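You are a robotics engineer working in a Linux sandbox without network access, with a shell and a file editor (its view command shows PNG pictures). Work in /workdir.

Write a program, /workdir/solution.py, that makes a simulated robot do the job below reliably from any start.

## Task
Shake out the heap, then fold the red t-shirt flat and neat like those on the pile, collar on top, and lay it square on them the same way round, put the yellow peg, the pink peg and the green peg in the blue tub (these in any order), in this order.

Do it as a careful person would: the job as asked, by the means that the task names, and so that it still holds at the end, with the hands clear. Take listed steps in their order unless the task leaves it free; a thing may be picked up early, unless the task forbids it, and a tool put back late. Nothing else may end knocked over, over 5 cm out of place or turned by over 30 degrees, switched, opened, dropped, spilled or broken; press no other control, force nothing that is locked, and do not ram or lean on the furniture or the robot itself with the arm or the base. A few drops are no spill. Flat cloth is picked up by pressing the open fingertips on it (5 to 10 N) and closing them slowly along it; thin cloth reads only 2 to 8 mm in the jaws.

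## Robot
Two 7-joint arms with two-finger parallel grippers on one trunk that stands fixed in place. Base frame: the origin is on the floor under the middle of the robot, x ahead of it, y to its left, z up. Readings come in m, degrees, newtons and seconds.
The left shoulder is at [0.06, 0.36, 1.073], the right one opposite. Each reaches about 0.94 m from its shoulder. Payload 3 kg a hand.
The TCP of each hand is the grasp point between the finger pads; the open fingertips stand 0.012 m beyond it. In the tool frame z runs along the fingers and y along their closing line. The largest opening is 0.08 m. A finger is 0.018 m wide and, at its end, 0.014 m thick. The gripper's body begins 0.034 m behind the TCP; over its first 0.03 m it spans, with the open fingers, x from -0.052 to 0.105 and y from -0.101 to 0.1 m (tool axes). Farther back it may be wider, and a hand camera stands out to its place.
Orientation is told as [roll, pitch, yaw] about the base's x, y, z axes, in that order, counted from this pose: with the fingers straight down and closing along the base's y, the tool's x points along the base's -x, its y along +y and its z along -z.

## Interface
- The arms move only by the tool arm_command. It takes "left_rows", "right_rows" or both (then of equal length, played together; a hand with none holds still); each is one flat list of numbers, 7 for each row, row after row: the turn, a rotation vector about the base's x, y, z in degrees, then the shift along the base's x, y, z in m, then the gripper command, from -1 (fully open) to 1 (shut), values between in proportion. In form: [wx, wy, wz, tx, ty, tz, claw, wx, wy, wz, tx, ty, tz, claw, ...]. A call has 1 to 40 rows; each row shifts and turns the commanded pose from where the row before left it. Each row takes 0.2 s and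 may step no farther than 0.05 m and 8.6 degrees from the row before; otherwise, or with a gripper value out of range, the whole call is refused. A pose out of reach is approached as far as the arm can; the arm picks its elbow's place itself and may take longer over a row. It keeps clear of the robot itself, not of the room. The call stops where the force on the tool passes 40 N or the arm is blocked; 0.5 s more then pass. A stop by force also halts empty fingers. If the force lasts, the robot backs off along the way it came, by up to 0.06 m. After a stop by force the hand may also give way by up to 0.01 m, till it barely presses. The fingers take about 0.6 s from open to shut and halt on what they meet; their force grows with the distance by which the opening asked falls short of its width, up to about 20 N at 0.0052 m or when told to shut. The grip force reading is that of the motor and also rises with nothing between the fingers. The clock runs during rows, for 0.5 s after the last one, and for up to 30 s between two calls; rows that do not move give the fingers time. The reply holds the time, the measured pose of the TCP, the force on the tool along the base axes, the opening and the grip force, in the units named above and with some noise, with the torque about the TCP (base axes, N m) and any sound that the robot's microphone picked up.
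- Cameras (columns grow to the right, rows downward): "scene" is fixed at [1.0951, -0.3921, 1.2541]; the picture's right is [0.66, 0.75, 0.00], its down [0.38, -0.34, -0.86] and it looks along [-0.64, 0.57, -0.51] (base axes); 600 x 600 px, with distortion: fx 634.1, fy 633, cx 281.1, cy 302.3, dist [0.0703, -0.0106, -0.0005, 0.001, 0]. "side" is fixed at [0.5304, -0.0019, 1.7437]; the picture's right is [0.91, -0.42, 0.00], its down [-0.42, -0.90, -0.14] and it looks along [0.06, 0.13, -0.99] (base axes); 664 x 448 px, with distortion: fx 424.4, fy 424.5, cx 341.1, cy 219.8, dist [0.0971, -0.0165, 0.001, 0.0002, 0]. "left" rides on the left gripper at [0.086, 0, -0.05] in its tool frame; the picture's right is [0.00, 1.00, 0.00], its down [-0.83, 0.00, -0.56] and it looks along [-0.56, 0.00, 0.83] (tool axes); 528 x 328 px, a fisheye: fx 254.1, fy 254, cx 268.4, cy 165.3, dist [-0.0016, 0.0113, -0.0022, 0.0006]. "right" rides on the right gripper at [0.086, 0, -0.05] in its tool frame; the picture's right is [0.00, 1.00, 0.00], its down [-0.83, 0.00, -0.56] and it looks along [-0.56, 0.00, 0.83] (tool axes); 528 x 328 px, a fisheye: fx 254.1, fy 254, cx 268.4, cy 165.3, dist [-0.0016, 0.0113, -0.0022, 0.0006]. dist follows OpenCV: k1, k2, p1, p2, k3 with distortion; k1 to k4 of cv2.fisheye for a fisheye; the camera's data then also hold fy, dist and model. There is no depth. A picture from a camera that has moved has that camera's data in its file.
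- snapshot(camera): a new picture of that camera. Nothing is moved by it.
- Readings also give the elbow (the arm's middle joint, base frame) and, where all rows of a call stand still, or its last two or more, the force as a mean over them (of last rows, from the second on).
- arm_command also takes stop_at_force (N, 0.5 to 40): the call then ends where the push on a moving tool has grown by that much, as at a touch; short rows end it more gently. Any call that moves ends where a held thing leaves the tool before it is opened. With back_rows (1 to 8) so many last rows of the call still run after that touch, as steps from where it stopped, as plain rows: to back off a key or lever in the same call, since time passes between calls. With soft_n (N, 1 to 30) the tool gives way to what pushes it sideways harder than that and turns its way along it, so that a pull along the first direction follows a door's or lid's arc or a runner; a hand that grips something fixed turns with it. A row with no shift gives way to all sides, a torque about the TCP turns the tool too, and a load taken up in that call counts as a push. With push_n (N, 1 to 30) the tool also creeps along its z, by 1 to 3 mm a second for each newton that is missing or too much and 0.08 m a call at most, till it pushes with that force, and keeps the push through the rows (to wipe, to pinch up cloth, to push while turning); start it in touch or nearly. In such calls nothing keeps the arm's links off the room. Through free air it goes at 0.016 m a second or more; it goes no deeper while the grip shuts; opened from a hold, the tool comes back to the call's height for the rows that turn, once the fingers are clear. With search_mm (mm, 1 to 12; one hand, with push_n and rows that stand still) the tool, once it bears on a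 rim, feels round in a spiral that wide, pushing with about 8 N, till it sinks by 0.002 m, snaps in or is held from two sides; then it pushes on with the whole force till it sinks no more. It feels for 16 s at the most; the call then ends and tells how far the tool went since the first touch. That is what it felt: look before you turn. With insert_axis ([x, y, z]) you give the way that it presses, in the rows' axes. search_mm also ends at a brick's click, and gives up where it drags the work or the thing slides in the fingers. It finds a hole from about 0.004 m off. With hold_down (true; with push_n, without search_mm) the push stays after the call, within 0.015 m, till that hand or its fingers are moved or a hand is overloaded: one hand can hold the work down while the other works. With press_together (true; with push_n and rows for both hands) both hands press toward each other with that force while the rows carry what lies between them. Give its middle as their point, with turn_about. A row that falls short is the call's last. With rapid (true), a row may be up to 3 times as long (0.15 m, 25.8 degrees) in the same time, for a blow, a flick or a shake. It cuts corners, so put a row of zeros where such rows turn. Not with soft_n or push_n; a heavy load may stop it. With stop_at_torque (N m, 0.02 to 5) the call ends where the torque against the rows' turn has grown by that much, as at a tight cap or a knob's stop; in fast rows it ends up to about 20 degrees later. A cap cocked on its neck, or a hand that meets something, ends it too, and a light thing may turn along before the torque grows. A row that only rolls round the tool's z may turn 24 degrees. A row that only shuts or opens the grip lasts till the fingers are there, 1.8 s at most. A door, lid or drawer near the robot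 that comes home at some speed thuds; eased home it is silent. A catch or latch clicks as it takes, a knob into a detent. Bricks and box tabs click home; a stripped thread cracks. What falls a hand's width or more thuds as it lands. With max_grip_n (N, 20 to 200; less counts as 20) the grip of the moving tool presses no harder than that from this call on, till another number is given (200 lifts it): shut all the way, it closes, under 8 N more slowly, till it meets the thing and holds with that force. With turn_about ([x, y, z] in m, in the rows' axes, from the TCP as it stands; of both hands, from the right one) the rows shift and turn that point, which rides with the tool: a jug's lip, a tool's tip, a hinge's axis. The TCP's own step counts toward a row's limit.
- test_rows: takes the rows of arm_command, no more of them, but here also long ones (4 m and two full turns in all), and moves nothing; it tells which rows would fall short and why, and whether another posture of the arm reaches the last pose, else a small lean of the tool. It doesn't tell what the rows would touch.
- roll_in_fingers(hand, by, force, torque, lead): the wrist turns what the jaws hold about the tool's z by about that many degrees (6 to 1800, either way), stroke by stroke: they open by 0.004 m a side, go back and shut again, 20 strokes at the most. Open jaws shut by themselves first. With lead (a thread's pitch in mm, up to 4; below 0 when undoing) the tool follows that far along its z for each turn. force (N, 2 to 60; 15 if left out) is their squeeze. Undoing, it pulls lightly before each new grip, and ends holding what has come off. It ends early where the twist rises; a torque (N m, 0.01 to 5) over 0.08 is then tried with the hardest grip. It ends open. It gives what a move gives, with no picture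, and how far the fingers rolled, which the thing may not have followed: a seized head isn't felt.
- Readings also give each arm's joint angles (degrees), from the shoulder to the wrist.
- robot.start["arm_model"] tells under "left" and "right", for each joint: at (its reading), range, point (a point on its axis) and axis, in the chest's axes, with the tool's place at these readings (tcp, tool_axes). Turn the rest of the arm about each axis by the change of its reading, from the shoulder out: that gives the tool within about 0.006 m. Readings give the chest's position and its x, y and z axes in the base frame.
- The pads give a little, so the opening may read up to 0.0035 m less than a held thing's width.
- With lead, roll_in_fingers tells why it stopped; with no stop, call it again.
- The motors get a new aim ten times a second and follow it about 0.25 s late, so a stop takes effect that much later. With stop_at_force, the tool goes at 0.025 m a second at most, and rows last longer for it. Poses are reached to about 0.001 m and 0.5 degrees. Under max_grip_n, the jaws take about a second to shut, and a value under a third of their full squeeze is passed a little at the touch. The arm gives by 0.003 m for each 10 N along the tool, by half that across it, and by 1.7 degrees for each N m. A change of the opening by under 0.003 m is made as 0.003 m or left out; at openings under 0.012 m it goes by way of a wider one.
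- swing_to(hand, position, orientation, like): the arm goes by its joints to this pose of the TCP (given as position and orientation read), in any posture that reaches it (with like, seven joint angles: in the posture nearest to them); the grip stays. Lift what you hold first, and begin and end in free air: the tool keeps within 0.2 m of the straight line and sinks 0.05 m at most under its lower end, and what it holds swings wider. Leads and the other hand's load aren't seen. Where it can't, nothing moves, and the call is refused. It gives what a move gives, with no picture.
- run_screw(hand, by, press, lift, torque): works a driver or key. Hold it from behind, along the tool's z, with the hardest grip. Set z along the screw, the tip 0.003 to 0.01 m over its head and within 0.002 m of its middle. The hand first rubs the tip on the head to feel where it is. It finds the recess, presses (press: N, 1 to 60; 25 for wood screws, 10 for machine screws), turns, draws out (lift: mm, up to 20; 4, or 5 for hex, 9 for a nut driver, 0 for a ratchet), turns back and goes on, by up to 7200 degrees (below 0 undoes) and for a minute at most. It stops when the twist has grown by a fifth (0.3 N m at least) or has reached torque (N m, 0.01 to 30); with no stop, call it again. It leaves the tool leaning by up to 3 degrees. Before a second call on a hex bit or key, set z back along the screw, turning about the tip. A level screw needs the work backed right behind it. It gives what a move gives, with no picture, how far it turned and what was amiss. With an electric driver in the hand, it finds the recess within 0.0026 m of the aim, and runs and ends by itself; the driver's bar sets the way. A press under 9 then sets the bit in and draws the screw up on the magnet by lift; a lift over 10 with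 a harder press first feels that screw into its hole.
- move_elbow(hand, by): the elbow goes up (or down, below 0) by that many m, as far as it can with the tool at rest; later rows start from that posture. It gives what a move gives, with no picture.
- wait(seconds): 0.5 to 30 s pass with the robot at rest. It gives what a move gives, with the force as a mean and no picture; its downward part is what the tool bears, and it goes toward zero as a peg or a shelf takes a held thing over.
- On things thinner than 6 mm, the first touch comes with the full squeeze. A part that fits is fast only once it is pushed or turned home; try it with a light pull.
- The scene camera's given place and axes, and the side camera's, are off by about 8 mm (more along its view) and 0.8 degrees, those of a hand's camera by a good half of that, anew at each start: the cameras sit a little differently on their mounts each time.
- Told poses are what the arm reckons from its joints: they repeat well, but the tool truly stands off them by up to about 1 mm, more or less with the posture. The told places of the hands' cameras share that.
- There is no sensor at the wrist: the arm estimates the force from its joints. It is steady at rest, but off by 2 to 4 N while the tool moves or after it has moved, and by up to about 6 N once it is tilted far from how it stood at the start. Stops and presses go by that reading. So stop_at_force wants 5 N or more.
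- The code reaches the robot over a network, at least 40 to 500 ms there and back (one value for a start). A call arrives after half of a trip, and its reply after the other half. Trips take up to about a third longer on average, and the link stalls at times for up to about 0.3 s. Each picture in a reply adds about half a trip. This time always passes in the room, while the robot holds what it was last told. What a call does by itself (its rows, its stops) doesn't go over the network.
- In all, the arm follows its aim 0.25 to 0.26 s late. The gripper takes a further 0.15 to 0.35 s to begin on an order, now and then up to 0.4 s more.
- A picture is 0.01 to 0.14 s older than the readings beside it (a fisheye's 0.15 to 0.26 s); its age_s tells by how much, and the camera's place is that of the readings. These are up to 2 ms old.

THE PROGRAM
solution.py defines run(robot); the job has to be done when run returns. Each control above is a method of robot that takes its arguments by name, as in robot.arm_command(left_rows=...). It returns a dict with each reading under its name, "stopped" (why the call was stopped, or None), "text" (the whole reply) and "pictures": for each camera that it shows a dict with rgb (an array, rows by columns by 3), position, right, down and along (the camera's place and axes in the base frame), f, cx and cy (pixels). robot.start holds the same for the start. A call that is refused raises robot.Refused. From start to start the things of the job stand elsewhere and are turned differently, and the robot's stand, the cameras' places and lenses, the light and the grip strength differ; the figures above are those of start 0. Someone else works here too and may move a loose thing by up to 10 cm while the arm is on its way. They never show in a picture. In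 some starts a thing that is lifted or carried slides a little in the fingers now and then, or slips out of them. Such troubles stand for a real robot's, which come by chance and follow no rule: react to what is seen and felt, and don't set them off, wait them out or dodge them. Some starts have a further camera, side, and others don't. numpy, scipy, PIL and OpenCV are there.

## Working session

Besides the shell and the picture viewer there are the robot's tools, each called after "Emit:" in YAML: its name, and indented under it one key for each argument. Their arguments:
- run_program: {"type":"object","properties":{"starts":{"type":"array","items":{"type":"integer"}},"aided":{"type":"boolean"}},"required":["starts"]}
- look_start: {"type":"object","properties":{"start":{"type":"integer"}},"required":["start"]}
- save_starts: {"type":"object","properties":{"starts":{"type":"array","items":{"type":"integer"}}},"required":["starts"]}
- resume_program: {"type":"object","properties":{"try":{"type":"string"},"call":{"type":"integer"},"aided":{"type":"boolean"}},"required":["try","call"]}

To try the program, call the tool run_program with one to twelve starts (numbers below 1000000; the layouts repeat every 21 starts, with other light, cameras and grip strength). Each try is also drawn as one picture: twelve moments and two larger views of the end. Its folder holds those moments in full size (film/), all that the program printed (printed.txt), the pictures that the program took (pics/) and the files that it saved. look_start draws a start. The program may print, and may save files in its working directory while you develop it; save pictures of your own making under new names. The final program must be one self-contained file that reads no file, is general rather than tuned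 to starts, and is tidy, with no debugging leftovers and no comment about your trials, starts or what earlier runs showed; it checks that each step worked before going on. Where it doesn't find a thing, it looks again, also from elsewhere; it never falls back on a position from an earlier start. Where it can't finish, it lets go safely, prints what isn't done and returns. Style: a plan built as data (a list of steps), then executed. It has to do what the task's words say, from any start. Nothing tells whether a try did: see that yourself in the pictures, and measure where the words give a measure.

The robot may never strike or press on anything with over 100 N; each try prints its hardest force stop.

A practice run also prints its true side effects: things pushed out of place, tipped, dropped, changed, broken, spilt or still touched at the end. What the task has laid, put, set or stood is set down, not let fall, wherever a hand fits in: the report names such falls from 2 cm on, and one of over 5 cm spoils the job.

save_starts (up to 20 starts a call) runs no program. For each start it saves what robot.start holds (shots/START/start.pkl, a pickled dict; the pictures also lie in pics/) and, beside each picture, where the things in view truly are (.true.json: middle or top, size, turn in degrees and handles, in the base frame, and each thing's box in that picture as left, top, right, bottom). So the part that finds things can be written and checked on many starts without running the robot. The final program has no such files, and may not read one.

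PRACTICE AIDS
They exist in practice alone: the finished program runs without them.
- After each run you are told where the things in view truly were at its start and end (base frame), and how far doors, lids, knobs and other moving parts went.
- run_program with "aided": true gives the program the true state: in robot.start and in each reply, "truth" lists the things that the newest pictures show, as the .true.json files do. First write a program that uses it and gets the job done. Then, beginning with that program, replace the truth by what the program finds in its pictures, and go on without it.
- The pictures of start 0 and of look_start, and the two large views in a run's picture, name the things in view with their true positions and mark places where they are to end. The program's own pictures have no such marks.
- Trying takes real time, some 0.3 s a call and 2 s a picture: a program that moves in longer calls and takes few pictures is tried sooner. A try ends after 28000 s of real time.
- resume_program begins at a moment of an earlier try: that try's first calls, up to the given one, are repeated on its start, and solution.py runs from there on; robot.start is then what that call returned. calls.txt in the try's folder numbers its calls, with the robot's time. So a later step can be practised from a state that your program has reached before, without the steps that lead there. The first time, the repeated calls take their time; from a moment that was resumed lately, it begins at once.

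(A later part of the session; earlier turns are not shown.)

View /workdir/dev/m.jpg

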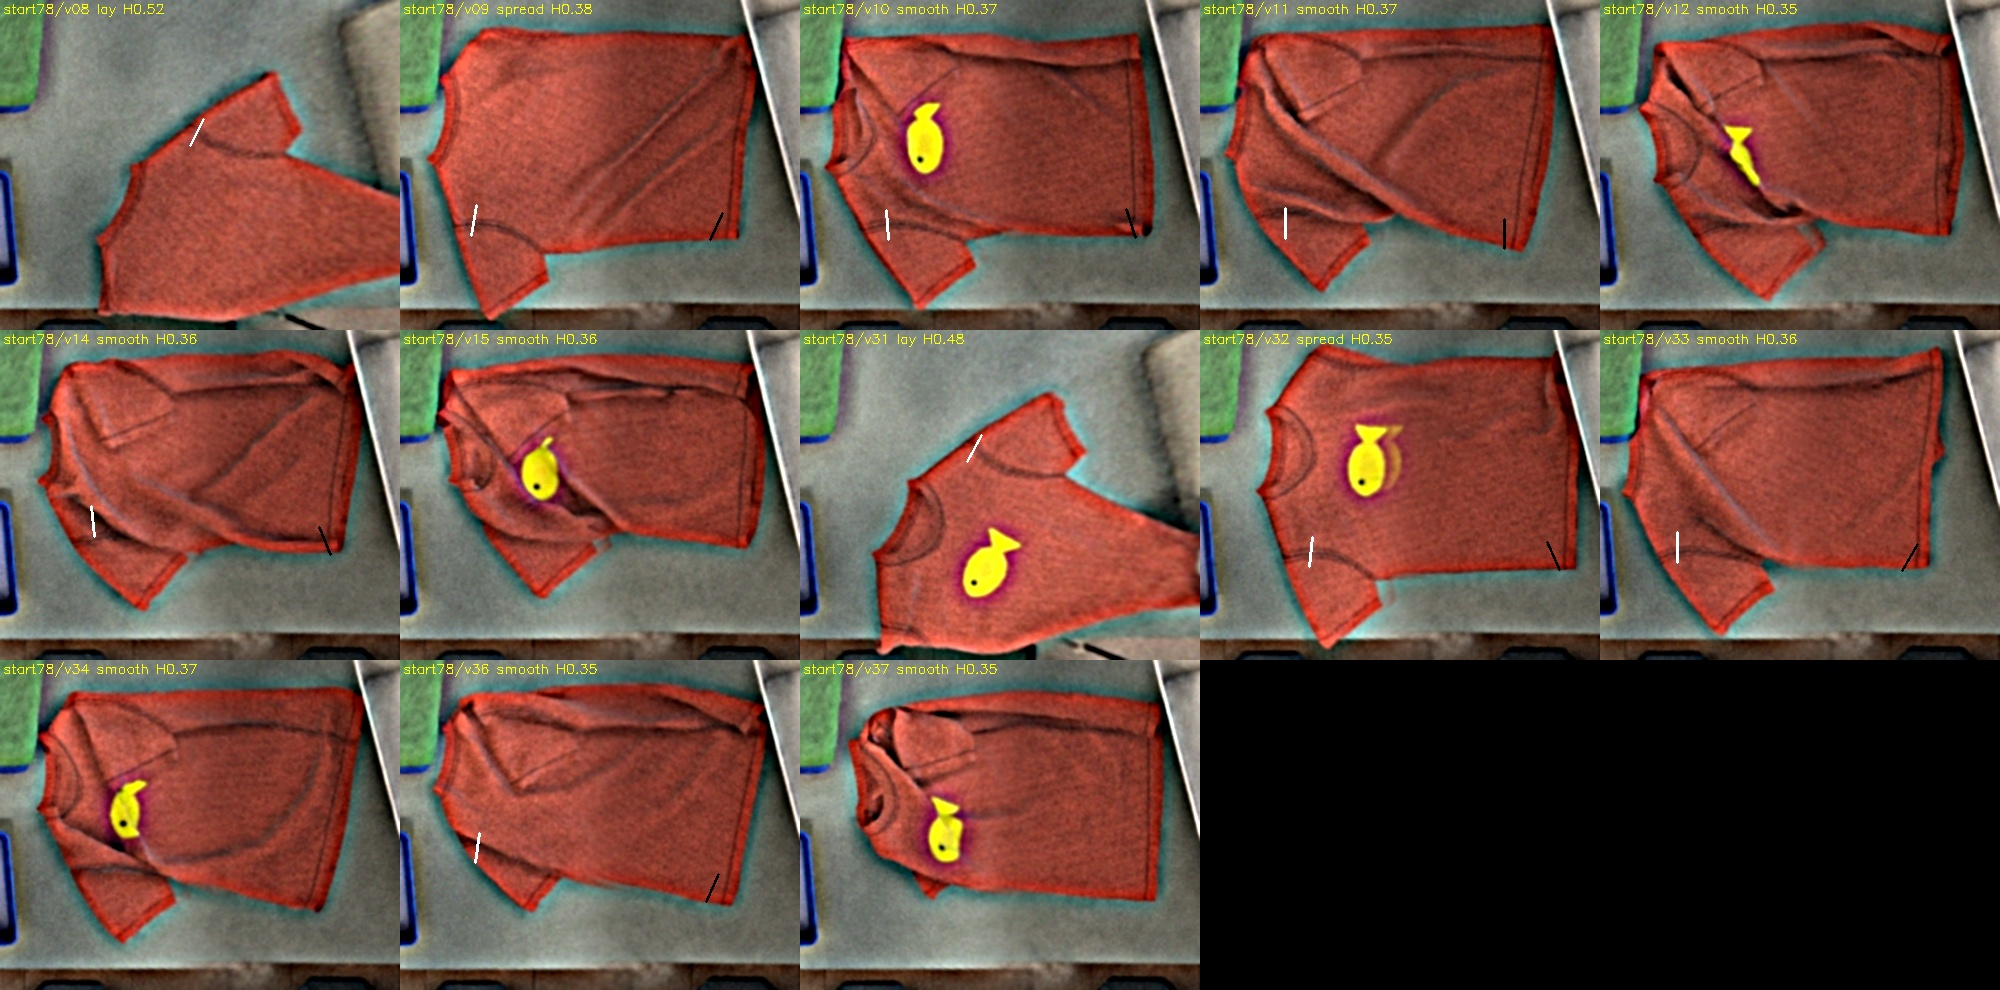

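View /workdir/dev/m1.jpg

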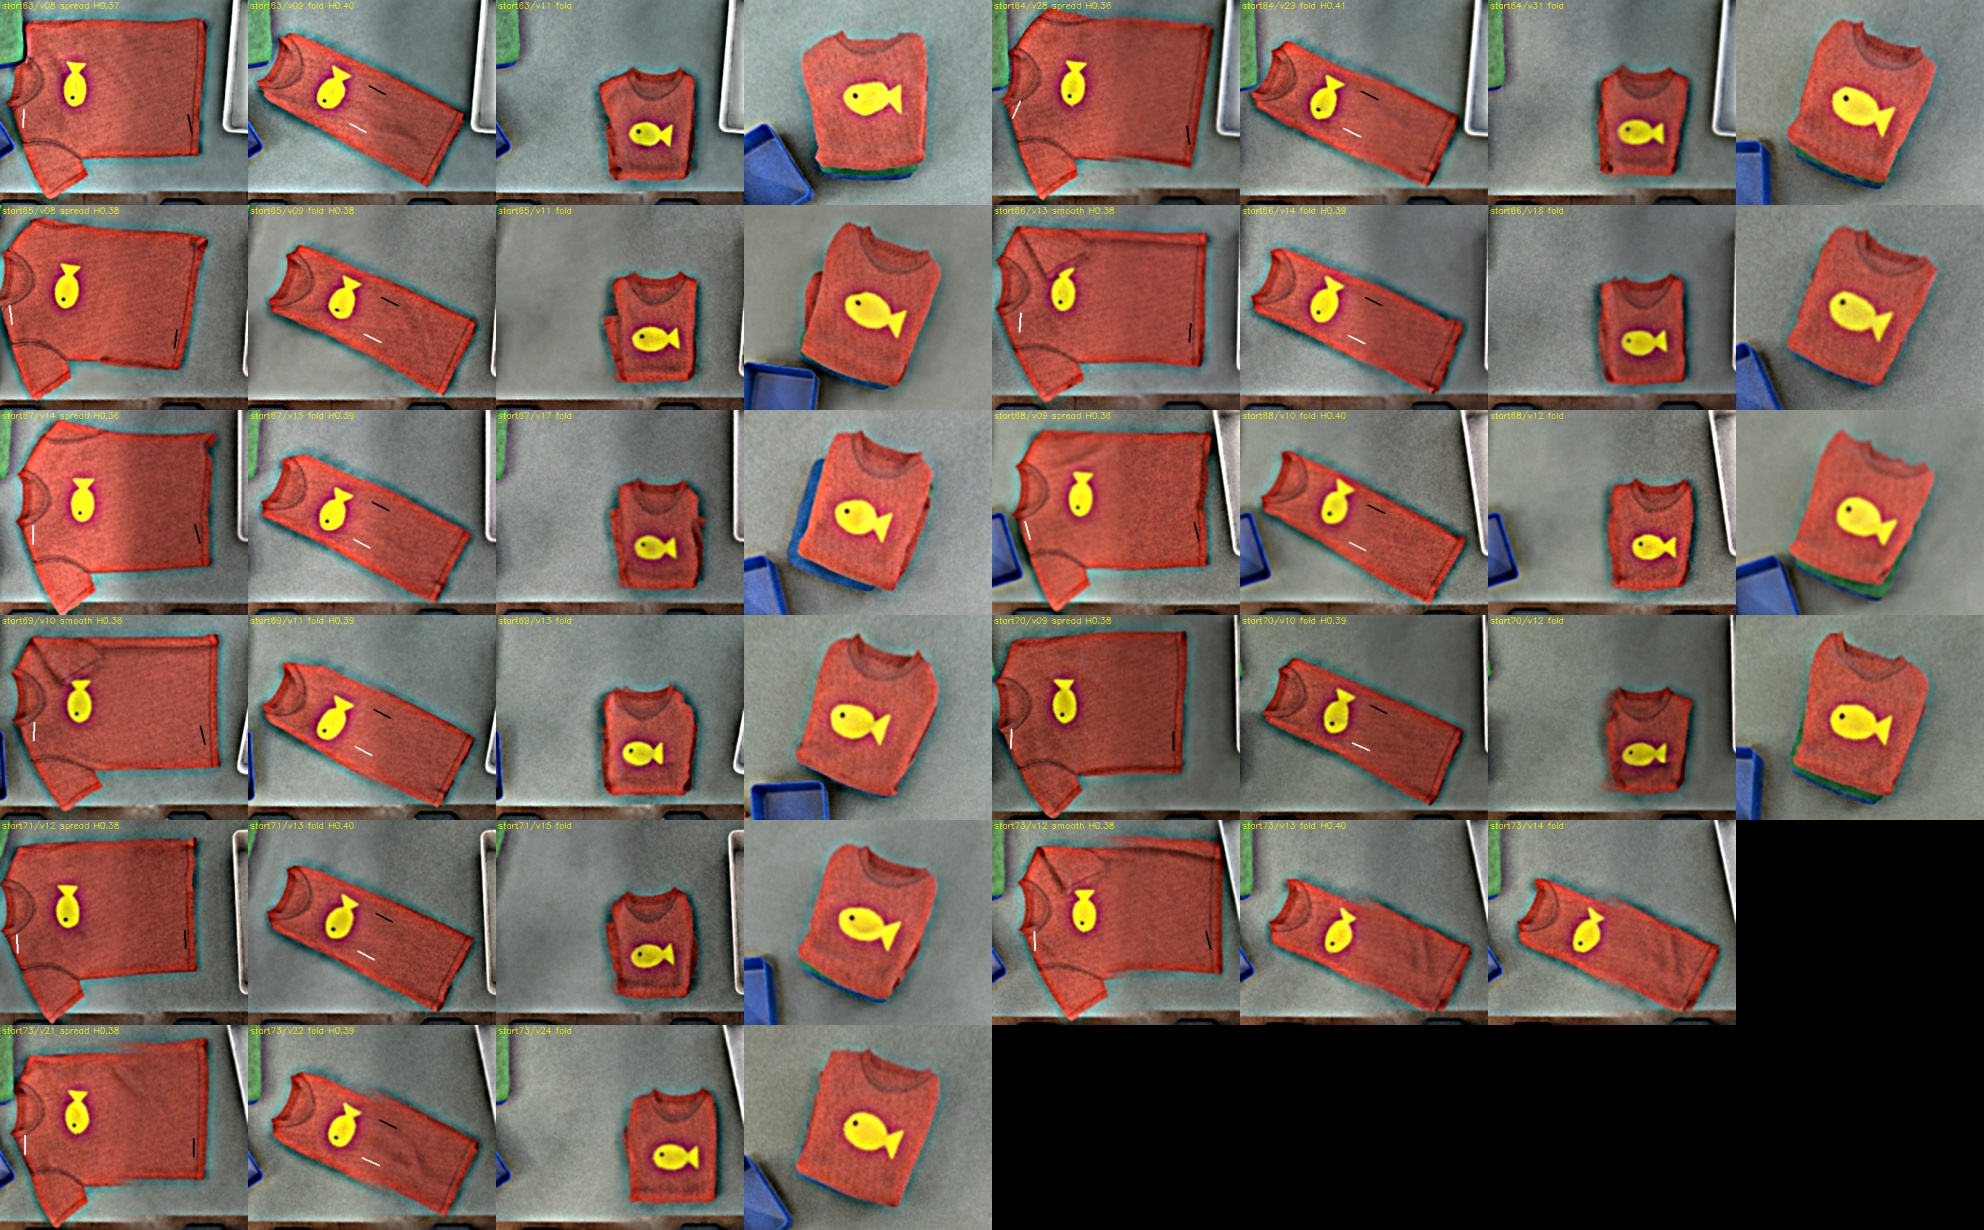

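```bash
cd /workdir && cat src/a_head.py src/b_arms.py src/c_view.py
```

```text
"""Shake out a t-shirt, fold it, lay it on the pile, and put three pegs in a tub.

All places are in the table's frame: the base frame turned about z, so that x
runs from the near edge into the table and y along that edge to the left.
A pose is [x, y, z, yaw, lean_x, lean_y] in m and degrees: yaw is the heading in
which the hand's camera faces, and the fingers lean from straight down towards
(lean_x, lean_y).
"""
import collections
import contextlib
import functools
import itertools

import cv2
import numpy as np
from scipy import ndimage, optimize
from scipy.spatial.transform import Rotation

HANDS = ("left", "right")
OTHER = {"left": "right", "right": "left"}
SIDE = {"left": 1, "right": -1}
UP = np.array([0.0, 0.0, 1.0])
FINGERS_DOWN = np.diag([-1.0, 1.0, -1.0])
FULL_GAP = 0.08
TIP = 0.012                      # the fingertips stand this far beyond the TCP


class Trouble(Exception):
    """A step did not work out."""


class Hopeless(Trouble):
    """Trying again can't help."""


# ------------------------------------------------------------------ geometry

def heading(v):
    v = np.asarray(v)
    return np.degrees(np.arctan2(v[..., 1], v[..., 0]))


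def towards(angle):
    return np.stack([np.cos(np.radians(angle)), np.sin(np.radians(angle))], axis=-1)


def dot(a, b):
    return (a * b).sum(axis=-1, keepdims=True)


def unit(v):
    v = np.asarray(v, float)
    return v / np.sqrt(np.maximum(dot(v, v), 1e-18))


def wrap(angle, about=0.0, period=360.0):
    return (angle - about + period / 2) % period - period / 2 + about


def turn(angle):
    c, s = towards(angle)
    return np.array([[c, -s, 0.0], [s, c, 0.0], [0.0, 0.0, 1.0]])


def pose(xy, z, yaw, lean=(0.0, 0.0)):
    p = np.empty(np.shape(xy)[:-1] + (6,))
    p[..., :2], p[..., 2], p[..., 3], p[..., 4:] = xy, z, yaw, lean
    return p


def shifted(p, dx=0.0, dy=0.0, dz=0.0):
    return p + np.array([dx, dy, dz, 0.0, 0.0, 0.0])


def at_height(p, z):
    return shifted(p, dz=z - p[2])


def tool_axes(p):
    poses = np.reshape(p, (-1, 6))
    lean = Rotation.from_rotvec(poses[:, [5, 4, 3]] * (1, -1, 0), degrees=True)
    yaw = Rotation.from_rotvec(poses[:, [5, 4, 3]] * (0, 0, 1), degrees=True)
    return ((lean * yaw).as_matrix() @ FINGERS_DOWN).reshape(np.shape(p)[:-1] + (3, 3))

# ---------------------------------------------------------------------- arms

UPPER_ARM, FOREARM, WRIST_TO_TCP, WRIST_OFFSET = 0.3266, 0.3928, 0.207, 0.088
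FOREARM_KINK = np.radians(12.1)
ARM_RADIUS, ARM_MARGIN = 0.065, 0.035
STIFFNESS = 1800                 # N/m, of a hand that presses on folded cloth
STRETCH = 0.708                  # shoulder to wrist, a little short of straight
YAW_RANGE = (-95.0, 185.0)       # of the right hand against its arm; the left is mirrored
# Balls (x, y, z, radius in tool axes) that cover the hand, and the corners of its underside.
HAND_BALLS = np.array([[0, y, -0.07, 0.04] for y in (-0.07, 0, 0.07)]
                      + [[0.086, 0, -0.06, 0.03], [-0.035, 0, -0.06, 0.025], [0, 0, -0.01, 0.025]]
                      + [[0, 0, z, 0.06] for z in (-0.14, -0.2, -0.25)])
UNDERSIDE = np.array([[x, y, -0.034] for x in (-0.03, 0.03) for y in (-0.1, -0.05, 0.05, 0.1)]
                     + [[x, y, -0.034] for x in (-0.052, 0.068, 0.105) for y in (-0.025, 0.025)])


class Arms:
    """Both arms: what they can reach, and moves along lists of poses."""

    def __init__(self, robot):
        self.robot = robot
        self.last = robot.start
        self.frame = 0.0
        self.gap = {h: FULL_GAP if self.last[h + "_finger_gap"] > 0.02 else 0.0 for h in HANDS}

    # -- model

    def shoulder(self, hand):
        return turn(-self.frame) @ np.array([0.06, 0.36 * SIDE[hand], 1.073])

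    def bearing(self, hand, xy):
        return heading(np.asarray(xy)[..., :2] - self.shoulder(hand)[:2])

    def limb(self, hand, p):
        """Elbow and wrist at these poses, with the elbow up, and the reach to spare."""
        shoulder, z = self.shoulder(hand), tool_axes(p)[..., 2]
        flange = p[..., :3] - WRIST_TO_TCP * z
        forearm = flange - shoulder
        for _ in range(3):
            wrist = flange - WRIST_OFFSET * unit(forearm - z * dot(forearm, z))
            span = wrist - shoulder
            out, needed = unit(span * (1 - UP)), np.sqrt(dot(span, span))
            length = np.minimum(needed, UPPER_ARM + FOREARM - 1e-3)
            rise = np.arctan2(span[..., 2:], dot(span, out)) + np.arccos(np.clip(
                (UPPER_ARM ** 2 + length ** 2 - FOREARM ** 2) / (2 * UPPER_ARM * length), -1, 1))
            elbow = shoulder + UPPER_ARM * (out * np.cos(rise) + UP * np.sin(rise))
            slope = np.arctan2((wrist - elbow)[..., 2:], dot(wrist - elbow, out)) - FOREARM_KINK
            bent = out * np.cos(slope) + UP * np.sin(slope)
            forearm = np.where(dot(bent, z) > 0.95, forearm, bent)
        return elbow, wrist, STRETCH - needed[..., 0]

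    def reaches(self, hand, p, spare=0.0):
        twist = -SIDE[hand] * (p[..., 3] - self.bearing(hand, p))
        return (twist > YAW_RANGE[0] - 0.1) & (twist < YAW_RANGE[1] + 0.1) & (self.limb(hand, p)[2] >= spare)

    def balls(self, hand, p):
        """Balls that cover the hand and, in the last six, the forearm."""
        elbow, wrist, _ = self.limb(hand, p)
        arm = [[*(wrist + (elbow - wrist) * t), ARM_RADIUS] for t in np.linspace(0, 1, 6)]
        centres = p[:3] + HAND_BALLS[:, :3] @ tool_axes(p).T
        return np.vstack([np.column_stack([centres, HAND_BALLS[:, 3]]), arm])

    def room_between(self, poses):
        """How much nearer the arms could come before the robot holds them apart."""
        a, b = (self.balls(h, poses[h]) for h in HANDS)
        a[-6:, 3] += ARM_MARGIN
        b[-6:, 3] += ARM_MARGIN
        return (np.linalg.norm(a[:, None, :3] - b[:, :3], axis=2) - a[:, None, 3] - b[:, 3]).min()

    def leaning(self, hand, xy, z, yaw, least=0.0, besides=(0.0, 0.0), out=None):
        """The pose that reaches this place with the least lean outward (or to the heading out)."""
        leans = np.arange(least, 71.0, 2.5)[:, None] * towards(self.bearing(hand, xy) if out is None else out)
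        poses = pose(np.broadcast_to(xy, leans.shape), z, yaw, leans + besides)
        spare = self.limb(hand, poses)[2]
        return poses[np.minimum(spare, 0.0).argmax()]

    def unwound(self, hand, xy, yaw):
        """The same heading, counted from the middle of the wrist's range."""
        return wrap(yaw, self.bearing(hand, xy) - SIDE[hand] * np.mean(YAW_RANGE))

    def yaw_within_range(self, hand, xy, yaw):
        bearing = self.bearing(hand, xy)
        return bearing - SIDE[hand] * np.clip(-SIDE[hand] * (yaw - bearing), *YAW_RANGE)

    # -- readings

    def pose(self, hand):
        back = turn(-self.frame)
        xyz = back @ self.last[hand + "_position"]
        tilt = back @ Rotation.from_euler("xyz", self.last[hand + "_orientation"], degrees=True).as_matrix()
        z = -tilt[:, 2]
        lean = unit(z[:2]) * np.degrees(np.arccos(np.clip(-z[2], -1, 1)))
        upright = Rotation.from_rotvec([-lean[1], lean[0], 0.0], degrees=True).as_matrix() @ tilt
        return pose(xyz[:2], xyz[2], self.unwound(hand, xyz, heading(upright[:, 0])), lean)

    def opening(self, hand):
        return self.last[hand + "_finger_gap"]

    # -- moves

    def _send(self, rows, **options):
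        self.last = self.robot.arm_command(
            **{h + "_rows": [float(x) for x in np.ravel(r)] for h, r in rows.items()}, **options)
        return self.last["stopped"]

    def move(self, ways, speed=0.22, gaps=None, rest=0, **options):
        """Move the hands together through their lists of poses (speed in m/s).

        gaps gives the openings to take on the way. Returns whether a touch that was
        asked for ended the move; any other stop, or falling short, is a Trouble.
        """
        ways = {h: [self.pose(h), *np.atleast_2d(w)] for h, w in ways.items()}
        legs = len(next(iter(ways.values()))) - 1
        speeds = np.broadcast_to(speed, legs)
        most_turn = 24.0 if options.get("rapid") else 8.0
        paths = {h: [w[0]] for h, w in ways.items()}
        for i in range(legs):
            steps = [w[i + 1] - w[i] for w in ways.values()]
            count = max(1, *(int(np.ceil(max(np.linalg.norm(s[:3]) / (speeds[i] * 0.2),
                                             (abs(s[3]) + np.hypot(s[4], s[5])) / most_turn) - 1e-6))
                             for s in steps))
            for h, w in ways.items():
                paths[h] += [w[i] + (w[i + 1] - w[i]) * (k + 1) / count for k in range(count)]
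        self.gap.update(gaps or {})
        rows, forth = {}, turn(self.frame)
        for h, path in paths.items():
            path += [path[-1]] * rest
            rows[h] = [[*forth @ Rotation.from_matrix(tool_axes(b) @ tool_axes(a).T).as_rotvec(degrees=True),
                        *forth @ (b[:3] - a[:3]), 1 - 2 * self.gap[h] / FULL_GAP]
                       for a, b in zip(path, path[1:])]
        for first in range(0, len(next(iter(rows.values()))), 40):
            stopped = self._send({h: r[first:first + 40] for h, r in rows.items()}, **options)
            if stopped and "as much as was asked" in stopped:
                return True
            if stopped:
                raise Trouble(stopped)
        for h, w in ways.items():
            if "push_n" not in options and np.linalg.norm(self.pose(h)[:3] - w[-1][:3]) > 0.02:
                raise Trouble(f"the {h} hand fell short of {w[-1].round(3)} at {self.pose(h).round(3)}")
        if not options:
            self.raise_elbows(ways)
        return False

    def raise_elbows(self, hands):
        """Bring back an elbow that has swung out, once the arms have room."""
        poses = {h: self.pose(h) for h in HANDS}
        for h in hands:
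            off = self.limb(h, poses[h])[0] - turn(-self.frame) @ self.last[h + "_elbow"]
            if np.linalg.norm(off) > 0.09 and off[2] > 0.015 and self.room_between(poses) > 0.06:
                note('ELBOW', h, off, self.last[h + '_joint angles'])  #dev
                self.last = self.robot.move_elbow(hand=h, by=float(off[2]))

    def feel(self, hand, p, speed=0.012):
        """Go gently towards a pose till something is touched; returns how much of the way is left."""
        self.move({hand: p}, speed=speed, stop_at_force=6)
        return np.linalg.norm(self.pose(hand)[:3] - p[:3])

    def bear_down(self, hand, force):
        """Lower the hand on to what is just under it, till it presses with this force."""
        self.feel(hand, shifted(self.pose(hand), dz=-0.03))
        for _ in range(6):
            missing = force - self.last[hand + "_force"][2]
            if missing < 2:
                break
            self.move({hand: shifted(self.pose(hand), dz=-missing / STIFFNESS)}, speed=0.01, rest=2)

    def jaws(self, gaps, wait_rows=0, **options):
        """Set the openings with the hands at rest, after wait_rows rows as they are."""
        rows = {h: [[0] * 6 + [1 - 2 * g / FULL_GAP] for g in [self.gap[h]] * wait_rows + [gap]]
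                for h, gap in gaps.items()}
        self.gap.update(gaps)
        return self._send(rows, **options)

    def shake(self, hands, strokes=3, depth=0.11):
        self.move({h: [shifted(self.pose(h), dz=dz) for dz in (-depth, 0.0) * strokes] for h in hands},
                  speed=0.7, rest=2, rapid=True)


# -------------------------------------------------------------------- vision

CELL = 0.002
MAP_X = np.arange(0.30, 1.20, CELL)
MAP_Y = np.arange(-0.80, 0.80, CELL)
MAP_XY = np.stack(np.meshgrid(MAP_X, MAP_Y, indexing="ij"), axis=-1)
# Colours as (hue from, hue to, least strength) in the plane of log(R/G), log(B/G),
# counted from the table's own colour.
COLOURS = {"red": (-23, 11, 0.30), "pink": (12, 55, 0.35), "yellow": (-100, -58, 0.45),
           "green": (-165, -112, 0.18), "blue": (100, 160, 0.35)}


def cell_of(xy):
    """Column and row of a place in a map."""
    return ((np.asarray(xy)[..., :2] - (MAP_X[0], MAP_Y[0])) / CELL)[..., ::-1]


def place_of(cell):
    return np.asarray(cell)[..., ::-1] * CELL + (MAP_X[0], MAP_Y[0])


def sample(grid, xy):
    cell = cell_of(xy)
    return ndimage.map_coordinates(grid.astype(np.float32, copy=False), [cell[..., 1], cell[..., 0]],
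                                   order=1, mode="nearest")


def disc(radius):
    size = 2 * int(round(radius / CELL)) + 1
    return cv2.getStructuringElement(cv2.MORPH_ELLIPSE, (size, size))


def opened(mask, radius):
    return cv2.morphologyEx(mask.astype(np.uint8), cv2.MORPH_OPEN, disc(radius)) > 0


def closed(mask, radius):
    return cv2.morphologyEx(mask.astype(np.uint8), cv2.MORPH_CLOSE, disc(radius)) > 0


def grown(mask, radius):
    return cv2.dilate(mask.astype(np.uint8), disc(radius)) > 0


def largest(mask):
    labels, count = ndimage.label(mask)
    return labels == np.bincount(labels[mask]).argmax() if count else mask


def area(mask):
    return mask.sum() * CELL ** 2


def pieces(mask):
    labels, count = ndimage.label(mask)
    return [labels == k + 1 for k in range(count)]


def middle(mask):
    return MAP_XY[mask].mean(axis=0)


def outline(mask):
    contours, _ = cv2.findContours(mask.astype(np.uint8), cv2.RETR_EXTERNAL, cv2.CHAIN_APPROX_NONE)
    return place_of(max(contours, key=len)[:, 0])


def rectangle(mask, near):
    """Middle, heading (within 45 degrees of near) and size of the least rectangle round a mask."""
    centre, size, angle = cv2.minAreaRect(outline(mask).astype(np.float32) * 1000)
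    if abs(wrap(angle - near, period=180)) > 45:
        size, angle = size[::-1], angle + 90
    return np.array(centre) / 1000, wrap(angle, near, 180), np.array(size) / 1000


def long_axis(mask):
    return heading(np.linalg.eigh(np.cov(MAP_XY[mask].T))[1][:, 1])


def rim_points(at, size):
    """Points all round the rectangles of this size at these places (x, y, heading)."""
    own = np.array([p for k in np.linspace(-0.5, 0.5, 13) for p in ((k, -0.5), (k, 0.5), (-0.5, k), (0.5, k))]) * size
    at = np.asarray(at)[..., None, :]
    return at[..., :2] + own[:, :1] * towards(at[..., 2]) + own[:, 1:] * towards(at[..., 2] + 90)


def polygon(points):
    """The map of the least convex shape round these points."""
    mask = np.zeros(MAP_XY.shape[:2], np.uint8)
    return cv2.fillConvexPoly(mask, cv2.convexHull(np.round(cell_of(points)).astype(np.int32)), 1) > 0


class View:
    """One picture, with its camera in the table's frame and its pixels sorted by colour."""

    def __init__(self, picture, frame, hidden_by=()):
        back = turn(-frame)
        self.picture = picture
        self.position = back @ picture["position"]
        self.axes = back @ np.column_stack([picture[k] for k in ("right", "down", "along")])
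        self.fisheye = picture.get("model") == "fisheye"
        self.rgb = cv2.GaussianBlur(picture["rgb"].astype(np.float32), (0, 0), 0.7)
        log = np.log(self.rgb + 8)
        chroma = log[..., [0, 2]] - log[..., [1]]
        self.clear = self._clear_pixels(hidden_by)
        greyish = self.clear & (np.abs(chroma - (-0.05, -0.04)).max(axis=2) < 0.1) & (self.rgb[..., 1] > 60)
        greenest = greyish & (chroma[..., 0] <= np.percentile(chroma[greyish, 0], 50)) if greyish.any() else greyish
        self.chroma = chroma - (np.median(chroma[greenest], axis=0) if greenest.any() else 0.0)
        self.brightness = self.rgb[..., 0] / min(np.percentile(self.rgb[greenest, 0], 90) if greenest.any() else 255, 225)
        self.hue = np.degrees(np.arctan2(self.chroma[..., 1], self.chroma[..., 0]))
        self.strength = np.linalg.norm(self.chroma, axis=2)

    def _clear_pixels(self, balls):
        """The pixels that show neither a hand camera's own fingers nor the other arm."""
        rows, columns = self.rgb.shape[:2]
        clear = np.ones((rows, columns), np.uint8)
        if self.fisheye:
            v, u = np.mgrid[:rows, :columns]
            across = (u - self.picture["cx"]) / self.picture["f"]
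            down = (v - self.picture["cy"]) / self.picture["f"]
            clear[(np.hypot(across, down) > 1.05) | (down > 0.52) | ((down > 0.21) & (np.abs(across) > 0.33))] = 0
        for *centre, radius in balls:
            ray = np.array(centre) - self.position
            if ray @ self.axes[:, 2] > 0.02 and np.linalg.norm(ray) > radius * 1.2:
                a = unit(np.cross(ray, (0.1, 0.2, 1.0)))
                b = unit(np.cross(ray, a))
                rim = [centre + 1.15 * radius * (a * np.cos(t) + b * np.sin(t)) for t in np.arange(0, 6.28, 0.4)]
                cv2.fillConvexPoly(clear, np.clip(self.pixel(rim), -5000, 5000).astype(np.int32), 0)
        return clear > 0

    def pixel(self, points):
        x, y, z = np.moveaxis((np.asarray(points) - self.position) @ self.axes, -1, 0)
        k = self.picture.get("dist", np.zeros(5))
        if self.fisheye:
            r = np.hypot(x, y) + 1e-9
            t = np.arctan2(r, z)
            scale = t * np.polyval([k[3], k[2], k[1], k[0], 1.0], np.minimum(t, 1.5) ** 2) / r
        else:
            z = np.maximum(z, 1e-3)
            r2 = np.minimum((x * x + y * y) / (z * z), 2.0)
            scale = (1 + k[0] * r2 + k[1] * r2 * r2) / z
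        return np.stack([self.picture["cx"] + self.picture["f"] * x * scale,
                         self.picture["cy"] + self.picture.get("fy", self.picture["f"]) * y * scale], axis=-1)

    def colour(self, name):
        low, high, least = COLOURS[name]
        return (self.hue > low) & (self.hue < high) & (self.strength > least) & self.clear

    def redness(self, low, high):
        """The pixels that are redder than the table by so much: pale things, too, stand out by this."""
        red = cv2.GaussianBlur(self.chroma[..., 0], (0, 0), 1.5)
        return (red > low) & (red < high) & self.clear

    def from_above(self, z, *images):
        """The images as maps of the level z."""
        uv = self.pixel(np.dstack([MAP_XY, np.full(MAP_XY.shape[:2], z)])).astype(np.float32)
        maps = [cv2.remap(image.astype(np.float32), uv, None, cv2.INTER_LINEAR) for image in images]
        return [m > 0.5 if image.dtype == bool else m for m, image in zip(maps, images)]


def common_part(views, z, pixels):
    """The map of what some view shows as pixels(view) at the level z, and no view shows otherwise."""
    some, denied = np.zeros((2, *MAP_XY.shape[:2]), bool)
    for view in views:
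        shown, clear = view.from_above(z, pixels(view), view.clear)
        some |= shown
        denied |= clear & ~shown
    return some & ~denied


def footprint(views, low, high, pixels):
    """The map of a thing with upright sides between two levels."""
    return common_part(views, low, pixels) & common_part(views, high, pixels)


def near_edge(views, z):
    """Heading and distance of the straight line that has the table beyond it and none before it, or None."""
    off, on = (sum(view.from_above(z, view.redness(*limits))[0].astype(np.float32) for view in views)
               for limits in ((0.05, 9.0), (-0.05, 0.05)))
    distances, along = np.arange(0.3, 0.8, CELL), np.arange(-0.6, 0.6, 0.01)

    def best(angle):
        xy = distances[:, None, None] * towards(angle) + along[:, None] * towards(angle + 90)
        before, beyond = (sample(np.pad(grid[1:-1, 1:-1], 1), xy) for grid in (off, on))
        score = sum((np.roll(before, k, axis=0) * np.roll(beyond, -k, axis=0)).sum(axis=1) for k in (1, 2, 3, 5))
        return score[5:-5].max(), angle, distances[5 + score[5:-5].argmax()]

    rough = max(best(angle) for angle in range(-60, 61, 2))[1]
    score, angle, distance = max(best(rough + more) for more in np.arange(-1.5, 1.6, 0.25))
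    return (angle, distance) if score >= 60 else None


def pale_pixels(view):
    """What is white or beige, and so redder or much brighter than the table."""
    pale = view.redness(0.055, 0.25) | (view.brightness > 1.12) & view.clear
    return ndimage.binary_opening(pale & ~ndimage.binary_dilation(view.strength > 0.3, iterations=5))


def shirt_pixels(view):
    """The red cloth with its print."""
    red = ndimage.binary_opening(view.colour("red"))
    warm = (view.hue > -100) & (view.hue < 0) & (view.strength > 0.6) & view.clear
    return ndimage.binary_fill_holes(ndimage.binary_propagation(red, mask=red | warm))


def shirt_map(views, z):
    return largest(opened(common_part(views, z, shirt_pixels), 0.004))
```

```bash
cd /workdir && cat src/d_pattern.py src/e_station.py src/z_plan.py
```

```text
# ------------------------------------------------------------ shirt's pattern

LENGTH, HALF_WIDTH = 0.42, 0.156
# The corners of one half of the flat shirt: (down from the collar, out from the middle).
CUFF, HEM = (0.111, 0.251), (LENGTH, HALF_WIDTH)
CORNERS = ((0.016, 0.025), (0.0, 0.05), (0.043, 0.145), CUFF, (0.189, 0.203), (0.184, 0.163), HEM)
# Stretches of that outline: (down from, down to, out from, out to).
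PARTS = {"shoulder": (0.0, 0.05, -0.07, 0.15), "sleeve": (0.0, 0.2, 0.04, 0.26), "hem": (0.31, LENGTH, 0.02, 0.17)}


def pattern_outline(step=0.012):
    """Points round the flat shirt, and the outward normal at each."""
    half = np.array(CORNERS)
    corners = np.vstack([half, half[::-1] * (1, -1)])
    points, normals = [], []
    for a, b in zip(corners, np.roll(corners, -1, axis=0)):
        count = max(2, int(round(np.linalg.norm(b - a) / step)))
        points += [a + (b - a) * (k + 0.5) / count for k in range(count)]
        normals += [unit((a[1] - b[1], b[0] - a[0]))] * count
    return np.array(points), np.array(normals)


PATTERN, PATTERN_NORMALS = pattern_outline()


def signed_distance(mask):
    inside, outside = (cv2.distanceTransform(m.astype(np.uint8), cv2.DIST_L2, 5) for m in (mask, ~mask))
    return (outside - inside) * CELL


class Lie:
    """The pattern with its collar at origin and its hem to the heading down, laid over the cloth's outline."""

    def __init__(self, distance, origin, down):
        self.distance, self.origin, self.down = distance, np.asarray(origin), down

    @classmethod
    def of(cls, mask, about, within):
        """The lie, with down near a heading, in which most of the two outlines agree."""
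        distance = signed_distance(mask)
        guesses = cls.guesses(mask, range(about - within, about + within, 4))
        return max((cls(distance, *guess).fitted() for guess in guesses), key=cls.agreement)

    @staticmethod
    def guesses(mask, headings, count=6, bin_size=0.006):
        """The origins and headings for which most pairs of outline points vote."""
        edge = outline(mask)[::2]
        facing = heading(np.roll(edge, -2, axis=0) - np.roll(edge, 2, axis=0))
        facing += 90 if sample(mask, edge + 0.005 * towards(facing + 90)).mean() < 0.5 else -90
        found = []
        for down in headings:
            i, k = np.nonzero(np.abs(wrap(facing[:, None] - heading(PATTERN_NORMALS) - down)) < 14)
            cells = np.round((edge[i] - PATTERN[k] @ turn(down)[:2, :2].T) / bin_size).astype(int)
            low = cells.min(axis=0)
            votes = np.zeros(np.ptp(cells, axis=0) + 1, np.float32)
            np.add.at(votes, tuple((cells - low).T), 1)
            votes = cv2.blur(votes, (3, 3))
            found.append((votes.max(), (np.unravel_index(votes.argmax(), votes.shape) + low) * bin_size, down))
        guesses = []
        for _, origin, down in sorted(found, key=lambda f: -f[0]):
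            if all(abs(wrap(down - other)) > 10 for _, other in guesses):
                guesses.append((origin, down))
        return guesses[:count]

    def place(self, down, out):
        return self.origin + np.stack([down, out], axis=-1) @ turn(self.down)[:2, :2].T

    def agreement(self, chosen=slice(None), tolerance=0.008):
        """The share of the chosen points of the pattern that lie on the cloth's outline."""
        inner, outer = (sample(self.distance, self.place(*(PATTERN[chosen] + step * PATTERN_NORMALS[chosen]).T))
                        for step in (-0.005, 0.005))
        return np.mean(np.exp(-((inner + outer) / 2 / tolerance) ** 2) * np.clip((outer - inner) / 0.008, 0, 1))

    def fitted(self, chosen=slice(None), shift=(0.0, 0.0)):
        """The lie near this one in which the chosen points agree best; the search begins so far off."""
        pivot = PATTERN[chosen].mean(axis=0)
        there = self.place(*pivot)

        def moved(by):
            return Lie(self.distance, there + by[:2] - turn(self.down + by[2])[:2, :2] @ pivot, self.down + by[2])

        simplex = np.append(shift, 0.0) + np.vstack([np.zeros(3), np.diag([0.01, 0.01, 4.0])])
        return moved(optimize.minimize(lambda by: 60 * by[:2] @ by[:2] - moved(by).agreement(chosen), simplex[0],
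                                       method="Nelder-Mead", options={"initial_simplex": simplex, "maxfev": 100}).x)

    def part(self, name, side, least=0.68):
        """The lie of one part of the shirt on this side of its middle, or None if that part is not smooth."""
        top, bottom, inner, outer = PARTS[name]
        down, out = PATTERN[:, 0], PATTERN[:, 1] * side
        chosen = (down > top - 1e-6) & (down < bottom + 1e-6) & (out > inner) & (out < outer)
        lie = max((self.fitted(chosen, shift) for shift in ((0, 0), (0.025, 0), (-0.025, 0), (0, 0.025), (0, -0.025))),
                  key=lambda lie: lie.agreement(chosen))
        note('  PART', name, side, round(lie.agreement(chosen), 2), lie.origin, round(lie.down), 'of', self.origin, round(self.down))  #dev
        return lie if lie.agreement(chosen) > least and abs(lie.down - self.down) < 20 else None



# ------------------------------------------------------------------- station

EDGE_ROUNDING = 0.007            # the flat top begins this far behind the edge that is seen
USUAL_TABLE_TOP = 0.74           # good enough to look by, until the top has been felt
BASKET_HEIGHT, TUB_HEIGHT, PILE_HEIGHT, STACK_HEIGHT = 0.09, 0.05, 0.042, 0.075
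TUB_SIZE, PILE_SIZE = np.array([0.14, 0.12]), np.array([0.229, 0.189])


class Station:
    """The robot at its table: what it has seen there, and how it keeps clear of it."""

    def __init__(self, robot):
        self.robot, self.arms = robot, Arms(robot)
        self.top = USUAL_TABLE_TOP
        self.edge = None
        self.lane = None             # right and left bound of the free stretch round the heap
        self.things = {}             # name: (map, height)
        self.heights = np.zeros(MAP_XY.shape[:2], np.float32)
        self.views = []              # those of the last look,
        self.shirt = None            # and the map of the shirt in them
        self.holds = {}              # hand: its yaw when the cloth that it holds runs along y to the other hand
        self.pile = self.home = None  # where the pile is, and where it belongs
        self.under_shirt = None      # the pile's place less the shirt's, once that lies on it

    @property
    def mid(self):
        return float(np.mean(self.lane))

    # -- looking

    def view(self, camera):
        picture = self.robot.snapshot(camera=camera)["pictures"][camera]
        in_the_way = [self.arms.balls(h, self.arms.pose(h)) for h in HANDS if h != camera]
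        return View(picture, self.arms.frame, np.vstack(in_the_way))

    def lookout(self, hand):
        return self.arms.leaning(hand, (self.edge + 0.16, self.mid + 0.2 * SIDE[hand]), self.top + 0.43, -90 * SIDE[hand])

    def aside(self, hand):
        return pose((self.edge + 0.03, self.mid + 0.36 * SIDE[hand]), self.top + 0.38, -60 * SIDE[hand])

    def look(self, hands=HANDS):
        """Look at the lane from its sides."""
        self.arms.move({h: self.lookout(h) for h in hands}, speed=0.24, gaps=dict.fromkeys(hands, FULL_GAP), rest=1)
        self.views = [self.view(h) for h in hands]
        self.shirt = shirt_map(self.views, self.top + 0.006)
        dump('look', self, self.shirt)  #dev

    def look_over(self, hand, xy, yaw, height=0.36):
        """Look down on a place with one hand."""
        p = self.arms.leaning(hand, np.asarray(xy) - 0.3 * height * towards(yaw), self.top + height, yaw)
        self.arms.move({hand: p}, rest=1)
        self.views = [self.view(hand)]
        dump('over', self)  #dev
        return self.views

    # -- keeping clear

    def chart(self, name, mask, height):
        self.things[name] = mask, height
        self.heights = self.heights_without()

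    def unchart(self, name):
        self.things.pop(name, None)
        self.heights = self.heights_without()

    def heights_without(self, *left_out):
        return np.max([grown(m, 0.012) * np.float32(h) for name, (m, h) in self.things.items() if name not in left_out], axis=0)

    def free(self, xy):
        """Whether these places are on the bare table."""
        return (sample(self.heights, xy) == 0) & (np.asarray(xy)[..., 0] > self.edge + 0.012)

    def clears(self, p, heights=None):
        """Whether the hand's body is above the table and the things on it at these poses."""
        under = p[..., None, :3] + UNDERSIDE @ np.swapaxes(tool_axes(p), -1, -2)
        return (under[..., 2] > self.top + sample(self.heights if heights is None else heights, under) + 0.004).all(axis=-1)

    def leaves_room(self, hand, p):
        """Whether the hand can come down to this pose with the other arm where it is."""
        other = {OTHER[hand]: self.arms.pose(OTHER[hand])}
        return all(self.arms.room_between({hand: shifted(p, dz=dz), **other}) > 0.03 for dz in (0.0, 0.07, 0.14))

    def grasp_poses(self, hand, xy, z, axis, slack, most_roll):
        """Poses, best first with their costs, that close across the axis give or take slack degrees."""
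        off, flip, pitch, roll = np.array(list(itertools.product(
            range(-slack, slack + 1, 15), (0, 180), (0, -10, 10, -18, 18, -24), range(-most_roll, most_roll + 1, 4)))).T
        yaw = self.arms.unwound(hand, xy, axis + off + flip)
        poses = pose(np.broadcast_to(xy, (len(yaw), 2)), z, yaw, towards(yaw) * pitch[:, None] + towards(yaw + 90) * roll[:, None])
        costs = abs(off) / 45 + abs(pitch) / 20 + (roll / 5) ** 2 + abs(yaw + 60 * SIDE[hand]) / 120
        best = {}
        for i in sorted(np.flatnonzero(self.arms.reaches(hand, poses) & self.clears(poses)), key=costs.__getitem__):
            best.setdefault(yaw[i], (costs[i], poses[i]))
        return list(best.values())

    # -- survey

    def find_table(self):
        """Find the table's edge, which sets the frame, and the heap; look from other places if either is missing."""
        arms = self.arms
        for x, y, height in ((0.42, 0.22, 0.46), (0.36, 0.3, 0.52), (0.5, 0.28, 0.5)):
            arms.frame = 0.0
            arms.move({h: pose((x, y * SIDE[h]), self.top + height, 0.0) for h in HANDS},
                      gaps=dict.fromkeys(HANDS, FULL_GAP), rest=1)
            self.views = [self.view(h) for h in HANDS]
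            dump('first', self)  #dev
            line = near_edge(self.views, self.top)
            if line is None:
                continue
            arms.frame, self.edge = line[0], line[1] + EDGE_ROUNDING
            heap = shirt_map([View(view.picture, arms.frame) for view in self.views], self.top + 0.02)
            if area(heap) < 0.005:
                heap = shirt_map([self.view("scene")], self.top + 0.03)
            if area(heap) >= 0.005:
                return middle(heap)
        raise Trouble("the table with the red t-shirt is not to be seen")

    def find_lane(self):
        """Chart what stands to either side of the shirt, as the hand above that side sees its top."""
        self.arms.move({h: pose((self.edge + 0.03, self.mid + 0.27 * SIDE[h]), self.top + 0.44, 0.0) for h in HANDS},
                       gaps=dict.fromkeys(HANDS, FULL_GAP), rest=1)
        self.views = [self.view(h) for h in HANDS]
        self.shirt = shirt_map(self.views, self.top + 0.006)
        if area(self.shirt) < 0.005:
            raise Trouble("the red t-shirt is not to be seen")
        self.chart_sides(*self.views)
        dump('lane', self, self.shirt)  #dev
        note('LANE', self.lane, self.lane[1] - self.lane[0])  #dev

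    def chart_sides(self, left, right):
        on_table = (MAP_XY[..., 0] > self.edge + 0.02) & (MAP_XY[..., 0] < self.edge + 0.5)
        pale = common_part([right], self.top + BASKET_HEIGHT, pale_pixels)
        low = common_part([left], self.top + 0.045, lambda view: view.colour("green") | view.colour("blue"))
        found = {"basket": (ndimage.binary_fill_holes(closed(pale & on_table & (MAP_XY[..., 1] < self.mid), 0.03)), BASKET_HEIGHT + 0.008, 0.02),
                 "low things": (closed(low & on_table, 0.006), TUB_HEIGHT, 0.015)}
        covered = grown(self.shirt, 0.03) & (self.heights > 0)
        self.things = {name: (mask & covered, height) for name, (mask, height) in self.things.items()}
        for name, (mask, height, least) in found.items():
            self.chart(name, opened(mask, least) | self.things.get(name, [False])[0], height)
        taken = MAP_Y[np.any([mask[MAP_X < self.edge + 0.36] for mask, _ in self.things.values()], axis=(0, 1))]
        self.lane = np.array([taken[taken < self.mid].max(initial=self.mid - 0.3),
                              taken[taken > self.mid].min(initial=self.mid + 0.3)])

    def feel_top(self):
        arms = self.arms
        places = MAP_XY[~grown(self.shirt | (self.heights > 0), 0.11) & (MAP_XY[..., 0] > self.edge + 0.03)]
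        xy = places[np.linalg.norm(places - (self.edge, self.mid - 0.1), axis=1).argmin()]
        p = arms.leaning("right", xy, self.top + TIP + 0.025, 90.0)
        arms.move({"right": [shifted(p, dz=0.12), p]}, gaps={"right": 0.02})
        if arms.feel("right", shifted(p, dz=-0.06), speed=0.009) < 0.003:
            raise Trouble("the table's top was not felt")
        self.top = arms.pose("right")[2] - TIP
        note('TOP', self.top)  #dev
        arms.move({"right": shifted(p, dz=0.12)})


def survey(station):
    y = station.find_table()[1]
    note('TABLE', station.arms.frame, station.edge, y)  #dev
    for hand in HANDS:
        if not station.arms.reaches(hand, pose((station.edge + 0.12, y + 0.05 * SIDE[hand]), station.top + TIP, -90 * SIDE[hand])):
            raise Hopeless(f"the table stands too far from the {hand} arm to fold with both hands")
    station.lane = y + np.array([-0.3, 0.3])
    station.find_lane()
    station.feel_top()


# ---------------------------------------------------------------------- plan

# needs tells from the last look whether the shirt is as the step wants it; that checks the step before.
Step = collections.namedtuple("Step", "name act needs", defaults=[None])

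PLAN = [
    Step("find the table and the heap", survey),
    Step("shake out the heap", shake_out),
    Step("lay a shoulder of the shirt bare", bare_shoulder, needs=open_hem),
    Step("spread the shirt out", spread, needs=far_shoulder),
    Step("smooth it with its chest up", face_up, needs=near_side),
    Step("fold its sides under", fold_sides, needs=fold_line),
    Step("fold it in half", fold_in_half, needs=strip_shape),
    Step("bring the pile within reach", fetch_pile, needs=packet_on_table),
    Step("lay the shirt on the pile", stack, needs=is_packet),
    Step("slide the pile back to its place", return_pile),
    *(Step(f"put the {colour} peg in the tub", functools.partial(put_peg, colour=colour)) for colour in PEGS),
]
MOST_SETBACKS = 8
MOST_GOES = 2                    # at a step that needs something, before the shirt is shaken out anew


def step_to_resume(station, index, goes):
    """After a setback: let go, look, and find the latest step up to this one that can be begun."""
    if station.lane is not None:
        free_hands(station)
    if PLAN[index].needs:
        station.look()
    while PLAN[index].needs and (goes[index] >= MOST_GOES or not PLAN[index].needs(station)):
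        index -= 1
    return index


def run(robot):
    robot = Spy(robot)  #dev
    station, goes = Station(robot), collections.Counter()
    index, setbacks, troubled = 0, 0, False
    while index < len(PLAN) and setbacks <= MOST_SETBACKS:
        try:
            if troubled:
                index, troubled = step_to_resume(station, index, goes), False
            step = PLAN[index]
            note('STEP', step.name, robot.t)  #dev
            if step.needs is None:
                goes.clear()
            elif not step.needs(station):
                raise Trouble("the shirt does not lie as this step needs")
            goes[index] += 1
            step.act(station)
            index += 1
        except (Trouble, robot.Refused) as trouble:
            print(f"Setback at '{PLAN[index].name}': {trouble}")
            note('SETBACK', PLAN[index].name, trouble)  #dev
            if isinstance(trouble, Hopeless):
                break
            setbacks, troubled = setbacks + 1, True
    with contextlib.suppress(Trouble, robot.Refused):
        if station.lane is not None:
            free_hands(station)
    print("Not done: " + "; ".join(step.name for step in PLAN[index:]) if index < len(PLAN) else "Done.")
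    shot(station, 'end')  #dev
```

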